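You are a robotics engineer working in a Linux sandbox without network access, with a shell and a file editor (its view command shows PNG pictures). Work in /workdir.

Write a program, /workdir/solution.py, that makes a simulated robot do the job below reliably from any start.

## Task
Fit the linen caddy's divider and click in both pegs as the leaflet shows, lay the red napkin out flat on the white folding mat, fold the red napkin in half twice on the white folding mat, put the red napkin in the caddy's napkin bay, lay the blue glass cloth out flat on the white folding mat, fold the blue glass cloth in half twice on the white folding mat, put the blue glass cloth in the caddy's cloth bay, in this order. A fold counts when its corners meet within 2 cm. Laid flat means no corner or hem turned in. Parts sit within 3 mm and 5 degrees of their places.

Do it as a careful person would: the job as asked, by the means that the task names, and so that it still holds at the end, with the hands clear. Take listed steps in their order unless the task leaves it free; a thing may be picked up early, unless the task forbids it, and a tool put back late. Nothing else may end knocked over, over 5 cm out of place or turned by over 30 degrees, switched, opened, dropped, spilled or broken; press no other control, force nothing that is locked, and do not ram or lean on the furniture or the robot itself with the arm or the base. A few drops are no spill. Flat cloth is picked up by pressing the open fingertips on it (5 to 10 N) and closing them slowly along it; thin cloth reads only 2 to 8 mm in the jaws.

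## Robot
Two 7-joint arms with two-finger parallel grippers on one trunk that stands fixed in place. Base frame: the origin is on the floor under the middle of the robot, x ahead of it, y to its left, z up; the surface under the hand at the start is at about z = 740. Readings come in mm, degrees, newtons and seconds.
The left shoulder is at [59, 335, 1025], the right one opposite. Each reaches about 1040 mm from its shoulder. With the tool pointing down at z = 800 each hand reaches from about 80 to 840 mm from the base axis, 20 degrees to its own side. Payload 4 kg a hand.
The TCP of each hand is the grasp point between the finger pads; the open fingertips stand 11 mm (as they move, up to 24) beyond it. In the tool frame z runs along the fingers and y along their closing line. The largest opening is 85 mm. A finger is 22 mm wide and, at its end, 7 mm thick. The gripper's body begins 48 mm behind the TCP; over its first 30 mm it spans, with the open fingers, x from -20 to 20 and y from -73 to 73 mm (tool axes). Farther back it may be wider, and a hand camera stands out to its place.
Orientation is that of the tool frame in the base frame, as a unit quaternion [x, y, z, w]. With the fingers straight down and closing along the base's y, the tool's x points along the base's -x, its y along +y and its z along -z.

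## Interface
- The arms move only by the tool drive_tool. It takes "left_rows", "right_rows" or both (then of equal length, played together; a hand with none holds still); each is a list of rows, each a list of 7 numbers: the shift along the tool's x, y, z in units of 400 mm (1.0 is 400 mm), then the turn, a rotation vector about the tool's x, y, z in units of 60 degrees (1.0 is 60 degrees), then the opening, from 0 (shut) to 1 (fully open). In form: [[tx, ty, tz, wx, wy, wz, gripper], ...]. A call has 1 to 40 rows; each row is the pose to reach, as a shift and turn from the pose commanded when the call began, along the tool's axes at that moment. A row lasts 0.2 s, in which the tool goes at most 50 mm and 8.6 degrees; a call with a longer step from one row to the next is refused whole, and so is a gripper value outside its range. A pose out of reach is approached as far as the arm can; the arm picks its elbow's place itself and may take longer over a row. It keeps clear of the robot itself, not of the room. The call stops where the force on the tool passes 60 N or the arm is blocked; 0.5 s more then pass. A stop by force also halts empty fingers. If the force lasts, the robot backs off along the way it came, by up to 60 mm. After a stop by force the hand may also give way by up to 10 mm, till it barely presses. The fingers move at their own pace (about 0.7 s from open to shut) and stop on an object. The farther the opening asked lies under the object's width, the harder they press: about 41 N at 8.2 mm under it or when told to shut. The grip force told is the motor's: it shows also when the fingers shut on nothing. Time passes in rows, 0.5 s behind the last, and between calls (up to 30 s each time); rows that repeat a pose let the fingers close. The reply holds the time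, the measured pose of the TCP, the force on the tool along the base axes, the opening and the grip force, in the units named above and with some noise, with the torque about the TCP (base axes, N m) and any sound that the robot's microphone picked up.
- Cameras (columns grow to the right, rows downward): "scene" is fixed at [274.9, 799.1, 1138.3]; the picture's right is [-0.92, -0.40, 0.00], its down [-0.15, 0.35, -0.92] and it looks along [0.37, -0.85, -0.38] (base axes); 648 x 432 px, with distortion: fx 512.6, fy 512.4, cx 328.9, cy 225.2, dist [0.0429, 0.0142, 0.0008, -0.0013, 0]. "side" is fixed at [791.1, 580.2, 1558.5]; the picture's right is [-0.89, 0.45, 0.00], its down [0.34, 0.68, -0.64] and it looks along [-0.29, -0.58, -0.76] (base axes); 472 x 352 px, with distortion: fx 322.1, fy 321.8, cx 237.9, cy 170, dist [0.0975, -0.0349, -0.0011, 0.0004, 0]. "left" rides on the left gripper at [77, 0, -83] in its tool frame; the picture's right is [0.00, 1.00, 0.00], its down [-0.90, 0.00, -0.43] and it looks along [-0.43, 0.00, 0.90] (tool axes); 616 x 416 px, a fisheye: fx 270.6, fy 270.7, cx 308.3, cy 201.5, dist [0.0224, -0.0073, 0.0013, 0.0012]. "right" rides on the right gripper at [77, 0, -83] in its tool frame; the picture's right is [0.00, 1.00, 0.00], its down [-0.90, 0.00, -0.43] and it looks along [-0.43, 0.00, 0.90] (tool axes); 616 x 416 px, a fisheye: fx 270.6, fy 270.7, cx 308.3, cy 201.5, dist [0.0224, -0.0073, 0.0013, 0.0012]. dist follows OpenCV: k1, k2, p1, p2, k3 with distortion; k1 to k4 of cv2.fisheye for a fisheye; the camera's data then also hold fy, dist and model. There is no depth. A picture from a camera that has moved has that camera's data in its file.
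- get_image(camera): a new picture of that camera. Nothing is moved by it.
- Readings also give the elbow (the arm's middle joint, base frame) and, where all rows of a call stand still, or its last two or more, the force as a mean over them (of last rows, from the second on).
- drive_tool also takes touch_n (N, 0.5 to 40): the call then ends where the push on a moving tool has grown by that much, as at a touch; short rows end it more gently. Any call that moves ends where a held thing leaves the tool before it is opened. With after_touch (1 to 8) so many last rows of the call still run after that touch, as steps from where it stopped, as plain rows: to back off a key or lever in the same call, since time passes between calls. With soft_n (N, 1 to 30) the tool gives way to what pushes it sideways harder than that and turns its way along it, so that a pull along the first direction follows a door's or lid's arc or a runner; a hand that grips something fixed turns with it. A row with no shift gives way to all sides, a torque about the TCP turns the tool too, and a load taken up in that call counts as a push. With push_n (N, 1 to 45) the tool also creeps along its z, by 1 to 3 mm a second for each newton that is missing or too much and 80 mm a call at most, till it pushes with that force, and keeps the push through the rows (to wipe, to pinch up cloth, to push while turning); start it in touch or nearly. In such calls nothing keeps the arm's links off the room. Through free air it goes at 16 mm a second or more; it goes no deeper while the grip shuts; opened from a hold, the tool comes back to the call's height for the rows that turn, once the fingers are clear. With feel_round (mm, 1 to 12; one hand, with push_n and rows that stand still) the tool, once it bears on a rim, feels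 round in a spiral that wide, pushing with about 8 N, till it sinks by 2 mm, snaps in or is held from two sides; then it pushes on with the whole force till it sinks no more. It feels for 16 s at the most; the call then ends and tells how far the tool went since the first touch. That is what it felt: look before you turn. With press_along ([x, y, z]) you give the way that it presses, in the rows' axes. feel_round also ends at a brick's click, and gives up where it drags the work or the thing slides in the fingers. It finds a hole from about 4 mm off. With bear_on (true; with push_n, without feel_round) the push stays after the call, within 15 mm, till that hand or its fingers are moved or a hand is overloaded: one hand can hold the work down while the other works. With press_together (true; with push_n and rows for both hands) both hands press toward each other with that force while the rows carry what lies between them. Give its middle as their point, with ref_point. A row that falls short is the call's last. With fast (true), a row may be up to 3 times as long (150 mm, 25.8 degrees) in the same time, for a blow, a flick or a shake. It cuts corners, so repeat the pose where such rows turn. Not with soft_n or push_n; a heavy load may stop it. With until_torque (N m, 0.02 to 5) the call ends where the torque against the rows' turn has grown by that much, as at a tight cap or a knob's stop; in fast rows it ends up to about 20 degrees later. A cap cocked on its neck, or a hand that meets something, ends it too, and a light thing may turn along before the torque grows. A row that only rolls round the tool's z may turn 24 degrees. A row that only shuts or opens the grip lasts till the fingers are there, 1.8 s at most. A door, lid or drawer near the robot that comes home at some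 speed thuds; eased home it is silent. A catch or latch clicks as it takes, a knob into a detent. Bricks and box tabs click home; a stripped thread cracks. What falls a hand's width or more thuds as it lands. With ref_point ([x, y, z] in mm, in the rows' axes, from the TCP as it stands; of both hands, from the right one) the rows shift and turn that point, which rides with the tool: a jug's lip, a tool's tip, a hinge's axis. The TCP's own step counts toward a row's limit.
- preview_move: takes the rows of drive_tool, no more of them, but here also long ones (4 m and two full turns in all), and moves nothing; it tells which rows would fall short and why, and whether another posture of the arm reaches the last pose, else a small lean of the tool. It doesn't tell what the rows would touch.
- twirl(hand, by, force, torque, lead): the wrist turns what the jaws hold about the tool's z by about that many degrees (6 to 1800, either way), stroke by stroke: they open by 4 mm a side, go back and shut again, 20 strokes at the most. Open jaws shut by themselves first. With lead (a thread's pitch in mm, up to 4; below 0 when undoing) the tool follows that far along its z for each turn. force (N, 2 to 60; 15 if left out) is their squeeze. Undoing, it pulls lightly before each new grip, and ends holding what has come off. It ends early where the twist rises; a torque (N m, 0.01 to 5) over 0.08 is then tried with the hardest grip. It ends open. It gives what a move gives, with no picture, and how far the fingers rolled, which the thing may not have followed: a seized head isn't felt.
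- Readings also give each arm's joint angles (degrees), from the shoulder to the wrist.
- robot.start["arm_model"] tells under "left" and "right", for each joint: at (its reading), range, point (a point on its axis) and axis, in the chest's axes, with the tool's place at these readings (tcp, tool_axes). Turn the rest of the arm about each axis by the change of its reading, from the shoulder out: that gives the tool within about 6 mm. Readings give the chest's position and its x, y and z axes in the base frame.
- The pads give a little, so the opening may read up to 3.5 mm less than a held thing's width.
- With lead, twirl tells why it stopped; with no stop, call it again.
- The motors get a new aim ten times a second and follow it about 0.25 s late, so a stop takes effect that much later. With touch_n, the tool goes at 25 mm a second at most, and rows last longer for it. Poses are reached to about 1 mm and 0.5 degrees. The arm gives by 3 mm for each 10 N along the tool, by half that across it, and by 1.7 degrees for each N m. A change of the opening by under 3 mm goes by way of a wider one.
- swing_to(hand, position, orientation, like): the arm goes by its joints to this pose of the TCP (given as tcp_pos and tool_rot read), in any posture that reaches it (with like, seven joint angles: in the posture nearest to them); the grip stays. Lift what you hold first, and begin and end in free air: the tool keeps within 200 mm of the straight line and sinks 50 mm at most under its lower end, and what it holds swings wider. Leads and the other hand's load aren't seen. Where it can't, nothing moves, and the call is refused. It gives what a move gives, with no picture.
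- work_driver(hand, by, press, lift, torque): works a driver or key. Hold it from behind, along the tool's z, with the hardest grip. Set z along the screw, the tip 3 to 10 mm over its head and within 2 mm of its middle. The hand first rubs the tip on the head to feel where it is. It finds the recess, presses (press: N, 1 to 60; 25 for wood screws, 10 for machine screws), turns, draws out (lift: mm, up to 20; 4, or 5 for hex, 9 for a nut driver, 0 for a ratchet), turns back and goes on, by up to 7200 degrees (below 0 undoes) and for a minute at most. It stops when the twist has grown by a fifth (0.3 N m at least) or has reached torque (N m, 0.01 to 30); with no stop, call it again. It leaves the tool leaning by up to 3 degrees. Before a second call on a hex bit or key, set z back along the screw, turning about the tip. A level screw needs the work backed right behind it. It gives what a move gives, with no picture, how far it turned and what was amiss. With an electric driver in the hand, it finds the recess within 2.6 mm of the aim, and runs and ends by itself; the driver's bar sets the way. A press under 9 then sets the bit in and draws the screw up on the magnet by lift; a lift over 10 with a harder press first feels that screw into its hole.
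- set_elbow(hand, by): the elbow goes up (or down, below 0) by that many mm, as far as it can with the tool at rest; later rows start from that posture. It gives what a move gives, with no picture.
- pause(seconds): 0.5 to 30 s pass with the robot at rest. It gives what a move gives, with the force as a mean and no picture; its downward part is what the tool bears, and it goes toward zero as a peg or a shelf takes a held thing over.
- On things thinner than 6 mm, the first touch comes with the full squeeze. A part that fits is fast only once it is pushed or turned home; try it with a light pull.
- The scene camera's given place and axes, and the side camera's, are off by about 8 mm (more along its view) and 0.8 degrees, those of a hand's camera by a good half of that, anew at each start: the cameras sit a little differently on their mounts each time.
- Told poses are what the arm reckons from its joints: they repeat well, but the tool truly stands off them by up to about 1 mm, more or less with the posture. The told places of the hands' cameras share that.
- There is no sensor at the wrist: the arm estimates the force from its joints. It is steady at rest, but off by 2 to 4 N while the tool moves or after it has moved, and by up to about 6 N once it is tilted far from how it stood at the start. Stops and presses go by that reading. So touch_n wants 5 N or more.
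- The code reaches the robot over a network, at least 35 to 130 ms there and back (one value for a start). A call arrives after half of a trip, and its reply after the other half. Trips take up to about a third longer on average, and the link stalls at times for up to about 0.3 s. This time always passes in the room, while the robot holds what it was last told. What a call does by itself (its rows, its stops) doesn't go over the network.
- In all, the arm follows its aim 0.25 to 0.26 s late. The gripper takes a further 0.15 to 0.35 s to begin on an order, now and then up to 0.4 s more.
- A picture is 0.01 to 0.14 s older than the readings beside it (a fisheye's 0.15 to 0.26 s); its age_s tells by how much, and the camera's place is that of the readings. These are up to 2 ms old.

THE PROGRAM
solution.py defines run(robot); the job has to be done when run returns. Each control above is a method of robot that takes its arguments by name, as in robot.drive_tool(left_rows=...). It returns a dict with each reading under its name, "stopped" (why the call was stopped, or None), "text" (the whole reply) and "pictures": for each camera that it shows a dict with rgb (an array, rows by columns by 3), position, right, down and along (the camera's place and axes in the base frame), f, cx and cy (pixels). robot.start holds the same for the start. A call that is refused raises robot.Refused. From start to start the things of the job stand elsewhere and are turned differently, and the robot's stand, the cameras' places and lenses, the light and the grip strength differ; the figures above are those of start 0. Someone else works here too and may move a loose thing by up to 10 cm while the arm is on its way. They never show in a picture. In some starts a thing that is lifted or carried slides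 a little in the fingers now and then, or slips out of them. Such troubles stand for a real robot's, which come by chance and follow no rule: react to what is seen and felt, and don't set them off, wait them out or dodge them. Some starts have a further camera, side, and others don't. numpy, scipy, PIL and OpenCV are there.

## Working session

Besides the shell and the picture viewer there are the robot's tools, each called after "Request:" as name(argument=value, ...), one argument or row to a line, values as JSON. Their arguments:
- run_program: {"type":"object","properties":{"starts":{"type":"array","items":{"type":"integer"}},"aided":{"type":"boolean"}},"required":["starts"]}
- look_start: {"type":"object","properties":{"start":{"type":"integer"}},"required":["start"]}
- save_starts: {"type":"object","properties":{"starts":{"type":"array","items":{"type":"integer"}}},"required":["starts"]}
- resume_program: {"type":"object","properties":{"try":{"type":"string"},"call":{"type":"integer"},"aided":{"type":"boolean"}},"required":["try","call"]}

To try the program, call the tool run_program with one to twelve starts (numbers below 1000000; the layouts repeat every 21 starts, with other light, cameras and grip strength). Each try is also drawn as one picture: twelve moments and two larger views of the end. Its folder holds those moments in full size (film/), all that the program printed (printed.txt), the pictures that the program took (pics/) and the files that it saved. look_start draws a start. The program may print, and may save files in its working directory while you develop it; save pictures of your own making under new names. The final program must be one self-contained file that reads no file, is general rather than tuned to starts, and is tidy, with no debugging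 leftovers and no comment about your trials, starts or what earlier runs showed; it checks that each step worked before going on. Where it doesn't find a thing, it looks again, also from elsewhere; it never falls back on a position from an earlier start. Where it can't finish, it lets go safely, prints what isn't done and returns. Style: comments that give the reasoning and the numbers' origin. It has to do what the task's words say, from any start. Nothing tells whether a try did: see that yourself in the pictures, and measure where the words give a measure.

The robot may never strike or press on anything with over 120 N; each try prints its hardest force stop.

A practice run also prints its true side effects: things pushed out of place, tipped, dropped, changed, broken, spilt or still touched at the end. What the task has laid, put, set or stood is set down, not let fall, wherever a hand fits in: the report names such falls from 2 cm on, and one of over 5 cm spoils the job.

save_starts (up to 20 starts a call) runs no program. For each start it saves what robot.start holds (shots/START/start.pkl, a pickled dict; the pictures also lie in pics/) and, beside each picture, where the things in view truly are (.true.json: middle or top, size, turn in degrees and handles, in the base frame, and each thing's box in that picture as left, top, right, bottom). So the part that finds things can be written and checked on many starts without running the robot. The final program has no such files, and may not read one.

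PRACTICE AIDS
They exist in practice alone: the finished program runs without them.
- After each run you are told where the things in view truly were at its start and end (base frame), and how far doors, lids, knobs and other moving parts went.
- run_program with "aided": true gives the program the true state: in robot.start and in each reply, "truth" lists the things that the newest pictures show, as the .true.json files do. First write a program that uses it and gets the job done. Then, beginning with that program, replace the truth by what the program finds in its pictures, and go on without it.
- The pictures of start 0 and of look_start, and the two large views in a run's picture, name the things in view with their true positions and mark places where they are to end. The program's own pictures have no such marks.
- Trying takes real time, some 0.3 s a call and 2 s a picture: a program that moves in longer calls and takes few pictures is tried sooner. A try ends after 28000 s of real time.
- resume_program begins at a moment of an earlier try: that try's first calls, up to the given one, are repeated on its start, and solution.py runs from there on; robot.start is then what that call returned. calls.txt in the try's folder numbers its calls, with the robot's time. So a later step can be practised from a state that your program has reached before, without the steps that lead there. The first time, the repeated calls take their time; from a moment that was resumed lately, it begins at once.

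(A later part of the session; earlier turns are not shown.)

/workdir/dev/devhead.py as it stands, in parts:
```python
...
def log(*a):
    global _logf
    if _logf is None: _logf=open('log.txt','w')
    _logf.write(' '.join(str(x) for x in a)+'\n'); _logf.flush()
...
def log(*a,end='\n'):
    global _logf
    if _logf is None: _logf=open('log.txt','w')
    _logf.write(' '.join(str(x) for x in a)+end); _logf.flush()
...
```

```bash
cd /workdir; cat > dev/fl.sh <<'E'
#!/bin/bash
# fl.sh RUN: compact fold log
for d in /workdir/runs/$1*; do echo "== ${d##*/} $(grep VARIANT $d/log.txt)"; awk '/FLAT|SETBACK|Traceback/{f=1} f' $d/log.txt | grep -v "CHECKPOINT\|LOOK\|^   q \|share\|elbow\| draw \|TRUTH\|nudge end\|  smoothed -\?[0-9]\|ways\|options\|pressed\|MOVE\|over pitch\|sockets\|caddy seen\|held t\|down t" | sed 's/sides \[[^]]*\] //; s/SPREAD //; s/ahead //g; s/, /,/g; s/^ *//; s/xy [0-9]* 3d/3d/; s/\.0\([],]\)/\1/g; s/ *[lr]:c.*//; s/stroke end.*//; s/^FLAT \(t[0-9]*\).*/FLAT \1/' | cut -c1-${2:-130}; done
E
dev/fl.sh 077
```

```text
== 077_start3549 VARIANT 6 (50, 7, 5)
SETBACK too many tries have failed
== 077_start3571 VARIANT 24 (42, 6, 4)
FLAT t329
pinched [('l','W40','lean0',1.7),('r','W40','lean-3',1.7)]
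laid t359 l(-26 in 18 z 45/51) r(11 in 27 z 3/1)
smoothed t372 l(5 in -7 z 15/4) r(20 in 30 z 3/1)
ONCE t=377 l(5 in -7 z 15/4) r(20 in 30 z 3/1) top 20
overs [[25,17],[16,-5]]
nudged [[25,-12],[16,-12]] -> [[-1,0,0],[8,13,-2],[25,-16,0],[7,-1,13]]
ONCE t=392 l(-13 in 8 z 15/17) r(11 in 43 z 1/1) top 23
overs [[11,7],[0,-5]]
nudged [[11,-2]] -> [[1,0,0],[-1,-1,0],[3,-1,0],[1,-1,1]]
ONCE t=405 l(-15 in 8 z 15/18) r(13 in 42 z 1/1) top 25
overs [[10,7],[2,-6]]
drawn t417 l(-15 in 9 z 14/17) r(16 in 42 z 1/1)
ONCE t=423 l(-15 in 9 z 14/17) r(16 in 42 z 1/1) top 25
overs [[10,7],[5,-6]]
pinched [('l','W50','lean0',1.9)]
left behind? 0.89 of 45 [2 3 5 5 5 5 5 5 5]
smoothed t480 3d 289 L2-4 [[-11,-12],[-278,-2],[-288,-21]] z [12,16,1,1]
ONCE t=486 l(-12 in 11 z 16/12) r(19 in 10 z 1/1) top 23
overs [[14,6],[7,-10]]
nudged [[14,-1]] -> [[0,0,0],[0,1,0],[9,-1,-2],[6,-2,8]]
ONCE t=499 l(-15 in 10 z 14/20) r(19 in 11 z 1/1) top 27
overs [[10,7],[8,-10]]
nudged [[10,-2]] -> [[0,0,0],[-2,0,0],[7,-2,-3],[5,-4,5]]
ONCE t=513 l(-17 in 8 z 11/25) r(21 in 11 z 1/1) top 35
overs [[8,7],[9,-11]]
The red cloth needs doing again: the arms would not reach.
SETBACK too many tries have failed
== 077_start3594 VARIANT 24 (50, 7, 5)
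FLAT t266
pinched [('l','W40','lean-12',2.0),('r','W40','lean0',2.0)]
laid t310 l(-11 in 3 z 7/1) r(-7 in 2 z 6/3)
smoothed t323 l(-7 in -1 z 6/1) r(-4 in -2 z 2/1)
ONCE t=329 l(-7 in -1 z 6/1) r(-4 in -2 z 2/1) top 16
overs [[1,3],[-2,2]]
drawn t343 l(4 in 4 z 8/1) r(-2 in -4 z 2/1)
drawn t357 l(4 in 3 z 8/1) r(9 in -2 z 1/2)
ONCE t=362 l(4 in 3 z 8/1) r(9 in -2 z 1/2) top 17
overs [[5,1],[7,2]]
pinched [('l','W50','lean0',2.0)]
left behind? 0.00 of 45 [0 0 0 0 0 0 0 0 0]
pinched [('r','W40','lean0',2.4)]
laid t408 3d 36 L2-4 [[-6,7],[-8,-12],[-19,-27]] z [1,8,18,7]
TWICE t=417 3d 36 L2-4 [[-6,7],[-8,-12],[-19,-27]] z [1,8,18,7] top 27
overs [[0,3]]
4/6 5/7 7/8 10/5 9/11 11/8 10/7   
STROKED t432 3d 17 L2-4 [[-4,11],[9,6],[-5,14]] z [1,7,14,9]
TWICE t=437 3d 17 L2-4 [[-4,11],[9,6],[-5,14]] z [1,7,14,9] top 24
overs [[11,10]]
mount left [-0.2 -2.2  7.3  0.  -0.2 -0.3]
PREVIEW left hand would fall short: row 9,10,11 (row 9: joint 5,7 at its end (1 is at the shoulder); short by 78.0 mm and 0.0 degr
pinched [('r','W50','lean-7',3.3)]
hanging t486 3d 50 L2-4 [[6,-20],[10,-30],[-5,-26]] z [49,48,73,92]
free t494 3d 61 L2-4 [[8,-13],[-9,24],[-36,29]] z [3,12,11,3]
SHORT [('right hand out of reach,approached as far as the arm can','row 4 (row 4: joint 5,7 at its end (1 is at the shoulder); sho
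travel: a pose is out of reach
mount left [-0.  -2.4  7.5  0.  -0.3 -0.2]
STOWED t=523 3d 61 L2-4 [[-13,-8],[24,9],[29,36]] z [3,12,11,3] top 38 in bay [-84. -82.] [86. 87.]
IN BAY askew -1 t523 3d 61 L2-4 [[8,-13],[-9,24],[-36,29]] z [3,12,11,3]
push l0 [-4. -3.] shrunk [0.  4.8] t529 3d 61 L2-4 [[8,-12],[-14,19],[-39,26]] z [3,12,15,7]
push l0 [-6. -9.] shrunk [-0.5  0.5] t530 3d 60 L2-4 [[8,-13],[-14,20],[-42,20]] z [3,12,13,7]
drawn t534 3d 59 L2-4 [[8,-12],[-8,23],[-38,24]] z [3,12,11,4]
STOWED t=538 3d 59 L2-4 [[-12,-8],[23,8],[24,38]] z [3,12,11,4] top 38 in bay [-83. -83.] [85. 86.]
ALLDONE
== 077_start3616 VARIANT 6 (50, 7, 5)
FLAT t340
pinched [('r','W40','lean0',1.6),('l','W40','lean0',2.0)]
laid t366 l(-15 in 16 z 11/1) r(-4 in 0 z 16/7)
(left the tool,going on)
smoothed t381 l(-1 in -1 z 7/1) r(13 in -3 z 10/1)
ONCE t=386 l(-1 in -1 z 7/1) r(13 in -3 z 10/1) top 13
overs [[8,0],[-3,4]]
drawn t400 l(5 in 2 z 6/1) r(14 in -4 z 11/1)
ONCE t=407 l(5 in 2 z 6/1) r(14 in -4 z 11/1) top 13
overs [[9,0],[3,1]]
pinched [('l','W50','lean0',2.0)]
left behind? 0.00 of 45 [0 0 0 0 0 0 0 0 0]
pinched [('r','W40','lean0',2.0)]
laid t448 3d 42 L2-4 [[-7,3],[-2,-4],[-27,-27]] z [1,6,6,19]
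TWICE t=454 3d 42 L2-4 [[-7,3],[-2,-4],[-27,-27]] z [1,6,6,19] top 27
overs [[1,-2]]
3/6 5/8 6/7 7/7 13/7 18/4   
STROKED t469 3d 20 L2-4 [[-6,6],[7,5],[-8,10]] z [1,4,1,14]
TWICE t=475 3d 75 L2-4 [[-5,1],[24,-41],[30,-65]] z [1,7,1,13] top 40
overs [[-9,-14]]
drawn t488 3d 84 L2-4 [[2,6],[30,-37],[33,-72]] z [1,5,1,14]
TWICE t=493 3d 84 L2-4 [[2,6],[30,-37],[33,-72]] z [1,5,1,14] top 38
overs [[-5,-6]]
mount left [-2.7  1.9  1.6  0.2 -0.2 -0.1]
pinched [('r','W50','lean0',3.2)]
hanging t531 3d 93 L2-4 [[2,-18],[-35,-17],[-89,-1]] z [58,59,47,51]
free t538 3d 86 L2-4 [[4,45],[33,26],[48,-29]] z [7,8,3,15]
mount left [-2.6  1.8  1.7  0.2 -0.2 -0.1]
STOWED t=553 3d 86 L2-4 [[45,-4],[26,-33],[-29,-48]] z [7,8,3,15] top 32 in bay [-88. -74.] [88. 87.]
IN BAY askew -3 t553 3d 86 L2-4 [[1,45],[31,28],[50,-26]] z [7,8,3,15]
push r0 [-6. -5.] shrunk [ 5.5 18.1] t562 3d 77 L2-4 [[-3,31],[25,17],[46,-27]] z [2,27,27,13]
push r0 [-12. -11.] shrunk [ 4.  -9.7] t563 3d 74 L2-4 [[-1,34],[22,17],[39,-28]] z [3,24,20,13]
push r0 [-19. -12.] shrunk [ 4.  -5.4] t564 3d 73 L2-4 [[-1,36],[19,16],[31,-29]] z [5,18,19,16]
push r0 [-27. -13.] shrunk [-1.  0.] t566 3d 68 L2-4 [[0,36],[20,16],[24,-28]] z [5,19,19,17]
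drawn t572 3d 75 L2-4 [[3,39],[30,18],[37,-28]] z [5,16,11,14]
STOWED t=578 3d 75 L2-4 [[39,-5],[16,-31],[-30,-35]] z [5,16,11,14] top 27 in bay [-90. -67.] [89. 95.]
ALLDONE
== 077_start3638 VARIANT 6 (42, 6, 4)
FLAT t231
pinched [('l','W40','lean0',2.0),('r','W40','lean-3',2.0)]
laid t272 l(-18 in 8 z 10/11) r(-7 in 8 z 5/3)
smoothed t285 l(0 in 1 z 13/5) r(-2 in -5 z 5/1)
ONCE t=290 l(0 in 1 z 13/4) r(-2 in -5 z 5/1) top 17
overs [[4,1],[6,6]]
drawn t298 l(2 in 3 z 12/4) r(-2 in -5 z 5/1)
ONCE t=302 l(2 in 3 z 12/4) r(-2 in -5 z 5/1) top 17
overs [[5,0],[7,6]]
pinched [('r','W50','lean0',3.3)]
left behind? 0.00 of 45 [0 0 0 0 0 0 0 0 0]
pinched [('l','W40','lean-40',2.4)]
laid t358 3d 31 L2-4 [[-10,0],[-5,-2],[-28,-14]] z [5,11,10,8]
TWICE t=368 3d 31 L2-4 [[-10,0],[-5,-2],[-28,-14]] z [5,11,10,8] top 27
overs [[-8,-9]]
5/6 6/8 9/8 10/8 14/8 19/9   
STROKED t389 3d 31 L2-4 [[-5,6],[1,18],[-26,16]] z [3,3,1,4]
TWICE t=394 3d 31 L2-4 [[-5,6],[1,18],[-27,16]] z [4,4,3,4] top 21
overs [[-3,12]]
nudged [[-9,0]] -> [[0,0,0],[-2,3,1],[-3,2,2],[0,0,0]]
TWICE t=405 3d 28 L2-4 [[-5,6],[3,15],[-24,14]] z [4,4,5,5] top 21
overs [[-2,12]]
nudged [[-9,0]] -> [[0,0,0],[-3,2,1],[-3,1,0],[0,0,0]]
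TWICE t=415 3d 26 L2-4 [[-5,6],[4,12],[-22,11]] z [4,4,5,6] top 21
overs [[-1,9]]
drawn t425 3d 25 L2-4 [[-4,6],[9,13],[-16,14]] z [3,3,2,5]
TWICE t=428 3d 25 L2-4 [[-4,6],[9,13],[-16,14]] z [3,3,2,5] top 21
overs [[4,12]]
mount left [ 0.9 -2.6  2.8 -0.3  0.  -0.3]
pinched [('l','W42','lean-19',7.3)]
hanging t460 3d 49 L2-4 [[-5,5],[-13,14],[-9,-21]] z [26,31,18,52]
free t469 3d 48 L2-4 [[-5,1],[10,-3],[-31,22]] z [6,7,3,5]
travel: an arm is wound up
SHORT [('left hand out of reach,approached as far as the arm can','row 1 (row 1: joint 4 at its end (1 is at the shoulder); short 
mount left [ 0.8 -2.4  3.  -0.3  0.  -0.3]
STOWED t=490 3d 48 L2-4 [[-1,5],[3,-10],[-22,31]] z [6,7,3,5] top 32 in bay [-70. -82.] [95. 86.]
IN BAY askew 6 t490 3d 48 L2-4 [[-5,0],[10,-2],[-33,18]] z [6,7,3,5]
push l0 [-5. -6.] shrunk [4.5 9.6] t499 3d 46 L2-4 [[-6,-1],[8,-5],[-34,12]] z [7,11,14,5]
push l0 [-12. -13.] shrunk [8.5 4. ] t500 3d 39 L2-4 [[-7,-3],[-3,-12],[-37,4]] z [7,11,20,9]
push l0 [-19. -20.] shrunk [-2.6 -2.5] t502 3d 41 L2-4 [[-6,-3],[-9,-22],[-41,-4]] z [8,11,22,11]
drawn t511 3d 50 L2-4 [[-5,0],[5,-10],[-38,15]] z [8,11,5,5]
STOWED t=517 3d 50 L2-4 [[-1,5],[11,-4],[-19,36]] z [8,11,5,5] top 34 in bay [-69. -75.] [95. 90.]
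ALLDONE
== 077_start3662 VARIANT 24 (50, 7, 5)
FLAT t319
pinched [('r','W40','lean-4',1.9),('l','W40','lean0',1.9)]
laid t345 l(-8 in 9 z 5/1) r(-14 in 11 z 8/14)
smoothed t358 l(-2 in 3 z 5/1) r(-10 in 3 z 7/13)
ONCE t=363 l(-2 in 3 z 5/1) r(-10 in 3 z 7/13) top 13
overs [[-1,-0],[-0,0]]
drawn t378 l(0 in 0 z 5/1) r(-0 in 7 z 10/11)
drawn t391 l(7 in -0 z 6/1) r(-0 in 7 z 10/11)
ONCE t=397 l(7 in -0 z 6/1) r(-0 in 7 z 10/11) top 14
overs [[1,-0],[7,1]]
pinched [('l','W50','lean0',2.2)]
left behind? 0.00 of 45 [0 0 0 0 0 0 0 0 0]
pinched [('r','W40','lean-8',2.2)]
laid t431 3d 45 L2-4 [[-7,-3],[-14,-17],[-33,-30]] z [11,8,15,11]
SHORT [('left hand out of reach,approached as far as the arm can','row 6 (row 6: the arm would meet the other arm; short by 5.0 mm
travel: a pose is out of reach
TWICE t=446 3d 45 L2-4 [[-7,-3],[-14,-17],[-33,-30]] z [11,8,15,11] top 28
overs [[-2,-2]]
2/2 6/6 8/7 9/7 15/7 20/5   
STROKED t461 3d 27 L2-4 [[-6,-3],[-9,-4],[-25,-2]] z [2,2,15,13]
TWICE t=466 3d 27 L2-4 [[-6,-3],[-9,-4],[-25,-2]] z [2,2,15,13] top 25
overs [[-2,7]]
drawn t480 3d 25 L2-4 [[-5,-3],[-1,-4],[-21,1]] z [1,2,14,15]
TWICE t=485 3d 25 L2-4 [[-5,-3],[-1,-4],[-21,1]] z [1,2,14,15] top 25
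overs [[2,11]]
mount left [-3.6  1.6  1.8 -0.4 -0.1  0.2]
pinched [('l','W50','lean0',4.4)]
hanging t514 3d 24 L2-4 [[-1,6],[11,3],[10,4]] z [57,62,58,79]
free t522 3d 23 L2-4 [[-2,-9],[3,-7],[-18,-6]] z [5,5,16,18]
mount left [-3.6  1.6  1.8 -0.4 -0.   0.2]
STOWED t=531 3d 23 L2-4 [[9,2],[7,-3],[6,18]] z [5,5,16,18] top 29 in bay [-78. -66.] [81. 94.]
IN BAY askew -1 t531 3d 23 L2-4 [[-2,-9],[3,-7],[-18,-6]] z [5,5,16,18]
push l0 [-6. -6.] shrunk [3.  4.5] t538 3d 27 L2-4 [[-3,-8],[-1,-9],[-23,-9]] z [8,7,19,19]
push l0 [ -7. -12.] shrunk [0. 1.] t539 3d 29 L2-4 [[-3,-8],[-1,-10],[-23,-15]] z [9,6,18,18]
drawn t547 3d 23 L2-4 [[-2,-6],[3,-4],[-17,-7]] z [4,5,16,18]
STOWED t=550 3d 23 L2-4 [[6,2],[4,-3],[7,17]] z [4,5,16,18] top 29 in bay [-78. -66.] [80. 94.]
ALLDONE
== 077_start3685 VARIANT 24 (50, 7, 5)
SETBACK too many tries have failed
== 077_start3707 VARIANT 6 (42, 6, 4)
FLAT t283
pinched [('r','W40','lean0',2.0),('l','W40','lean3',1.6)]
laid t328 l(-11 in 11 z 13/1) r(-26 in 14 z 12/1)
smoothed t342 l(2 in -1 z 5/1) r(-12 in 3 z 11/1)
ONCE t=348 l(2 in -1 z 5/1) r(-12 in 3 z 11/1) top 24
overs [[-0,-2],[-3,3]]
drawn t363 l(9 in -4 z 5/1) r(5 in 7 z 12/1)
drawn t375 l(17 in -1 z 4/1) r(5 in 7 z 12/1)
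ONCE t=380 l(17 in -1 z 4/1) r(5 in 7 z 12/1) top 30
overs [[8,-2],[11,3]]
pinched [('l','W50','lean0',2.0)]
left behind? 0.00 of 45 [0 0 0 0 0 0 0 0 0]
pinched [('r','W40','lean-20',2.3)]
laid t420 3d 38 L2-4 [[-11,7],[-24,4],[-26,-24]] z [1,11,4,16]
travel: an arm is wound up
TWICE t=440 3d 38 L2-4 [[-11,7],[-24,4],[-26,-24]] z [1,11,4,16] top 33
overs [[-1,1]]
3/6 4/8 5/7 6/8 9/7 14/6 18/3   
STROKED t458 3d 19 L2-4 [[-7,13],[12,10],[-1,8]] z [1,4,1,10]
TWICE t=463 3d 43 L2-4 [[-6,10],[11,9],[8,42]] z [1,8,1,6] top 71
overs [[4,33]]
nudged [[30,0]] -> [[17,-6,0],[6,-1,2],[0,0,0],[26,-6,1]]
TWICE t=480 3d 27 L2-4 [[-5,4],[17,-8],[14,16]] z [1,10,1,7] top 61
overs [[10,10]]
mount left [0.4 1.5 3.3 0.1 0.  0.2]
pinched [('l','W42','lean0',3.9)]
hanging t507 3d 57 L2-4 [[49,11],[50,20],[48,28]] z [51,68,53,62]
free t514 3d 41 L2-4 [[4,14],[23,17],[30,28]] z [4,16,3,9]
mount left [0.3 1.8 3.5 0.1 0.1 0.2]
STOWED t=528 3d 41 L2-4 [[-14,-4],[-17,-23],[-28,-30]] z [4,16,3,9] top 49 in bay [-77. -66.] [85. 94.]
IN BAY askew -6 t528 3d 41 L2-4 [[5,13],[25,14],[33,25]] z [4,16,3,9]
push l0 [-5. -7.] shrunk [2.5 4.5] t535 3d 37 L2-4 [[7,11],[25,9],[34,14]] z [2,12,3,9]
push l0 [ -6. -13.] shrunk [1.6 6.5] t536 3d 35 L2-4 [[6,7],[24,7],[33,9]] z [2,14,5,10]
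push l0 [ -7. -20.] shrunk [2.  7.1] t538 3d 32 L2-4 [[3,1],[24,6],[31,4]] z [2,15,3,10]
push l0 [ -7. -27.] shrunk [5.9 0.9] t539 3d 31 L2-4 [[4,-2],[25,6],[30,-4]] z [2,16,4,11]
drawn t544 3d 37 L2-4 [[7,8],[28,8],[37,3]] z [3,15,3,7]
STOWED t=548 3d 37 L2-4 [[-9,-6],[-11,-27],[-7,-36]] z [3,15,3,7] top 51 in bay [-76. -66.] [86. 94.]
ALLDONE
== 077_start3730 VARIANT 6 (50, 7, 5)
FLAT t407
pinched [('l','W40','lean0',1.7),('r','W40','lean0',2.0)]
laid t437 l(-16 in 5 z 3/1) r(13 in -1 z 8/1)
smoothed t450 l(-13 in 2 z 3/1) r(15 in -8 z 3/1)
ONCE t=455 l(-13 in 2 z 3/1) r(15 in -8 z 3/1) top 17
overs [[-3,-0],[2,8]]
nudged [[0,6],[0,6]] -> [[0,0,0],[0,1,0],[-2,4,1],[1,5,-1]]
ONCE t=468 l(-14 in -3 z 2/1) r(17 in -5 z 4/1) top 16
overs [[-3,5],[3,6]]
nudged [[0,4],[0,4]] -> [[0,0,0],[0,0,0],[-1,2,0],[1,2,-1]]
ONCE t=481 l(-15 in -5 z 1/1) r(18 in -3 z 4/1) top 15
overs [[-3,7],[4,5]]
drawn t497 l(-4 in -3 z 2/1) r(19 in -4 z 5/1)
drawn t512 l(-4 in -3 z 2/1) r(22 in -4 z 6/1)
ONCE t=518 l(-4 in -3 z 2/1) r(22 in -4 z 6/1) top 14
overs [[-3,4],[8,5]]
The blue cloth needs doing again: the corners of the first fold don't meet.
SETBACK too many tries have failed
== 077_start3752 VARIANT 24 (50, 7, 5)
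FLAT t212
pinched [('r','W40','lean0',1.6),('l','W40','lean0',1.9)]
laid t234 l(-4 in 6 z 14/1) r(-25 in 19 z 8/4)
smoothed t248 l(3 in -5 z 10/1) r(-17 in 8 z 10/4)
ONCE t=253 l(3 in -5 z 10/1) r(-17 in 8 z 10/4) top 14
overs [[0,0],[-1,-0]]
drawn t268 l(5 in -11 z 12/1) r(-0 in 10 z 11/4)
drawn t280 l(9 in -10 z 15/0) r(-0 in 10 z 11/4)
ONCE t=286 l(9 in -10 z 15/0) r(-0 in 10 z 11/4) top 15
overs [[4,0],[1,3]]
pinched [('l','W50','lean-4',2.4)]
left behind? 0.00 of 45 [0 0 0 0 0 0 0 0 0]
pinched [('r','W40','lean-11',2.4)]
laid t326 3d 44 L2-4 [[-12,-3],[-15,-6],[-37,-22]] z [3,10,6,10]
TWICE t=335 3d 44 L2-4 [[-12,-3],[-15,-6],[-37,-22]] z [3,10,6,10] top 28
overs [[-0,-5]]
-0/2 0/5 4/7 4/9 7/8 10/6 14/5   
STROKED t350 3d 24 L2-4 [[-7,1],[-5,3],[-2,23]] z [2,7,8,10]
travel: stopped in row 7 (right hand): the force on the tool passed its limit at 60 N (the readings are from after the stop); the 
The red cloth needs doing again: stopped in row 7 (right hand): the force on the tool passed its limit at 60 N (the readings are f
SETBACK too many tries have failed
== 077_start3775 VARIANT 24 (42, 6, 4)
SETBACK too many tries have failed
== 077_start3797 VARIANT 6 (50, 7, 5)
FLAT t283
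pinched [('r','W40','lean0',1.6),('l','W40','lean4',1.6)]
laid t309 l(-9 in 8 z 2/1) r(-20 in 21 z 14/1)
smoothed t318 l(-3 in 2 z 2/1) r(-7 in 5 z 12/1)
ONCE t=324 l(-3 in 2 z 2/1) r(-7 in 5 z 12/1) top 16
overs [[1,-2],[2,2]]
drawn t339 l(3 in -2 z 1/1) r(6 in 7 z 13/1)
drawn t352 l(12 in 1 z 1/1) r(7 in 6 z 12/1)
ONCE t=360 l(12 in 1 z 1/1) r(7 in 6 z 12/1) top 17
overs [[10,-2],[11,2]]
pinched [('l','W50','lean-3',2.3)]
left behind? 0.00 of 45 [0 0 0 0 0 0 0 0 0]
pinched [('r','W40','lean-7',2.1)]
laid t395 3d 43 L2-4 [[-11,2],[-16,-9],[-27,-28]] z [1,13,16,20]
TWICE t=410 3d 43 L2-4 [[-11,2],[-16,-9],[-27,-28]] z [1,13,16,20] top 27
overs [[-0,-7]]
3/9 4/5 7/7 8/8 9/6 7/8 12/6 17/9   
STROKED t430 3d 28 L2-4 [[-3,9],[8,6],[-2,22]] z [1,4,13,18]
TWICE t=436 3d 174 L2-4 [[-9,3],[-8,-82],[-76,-155]] z [1,14,11,18] top 40
overs [[-25,-31]]
The red cloth needs doing again: the cloth has shifted.
SETBACK too many tries have failed
```

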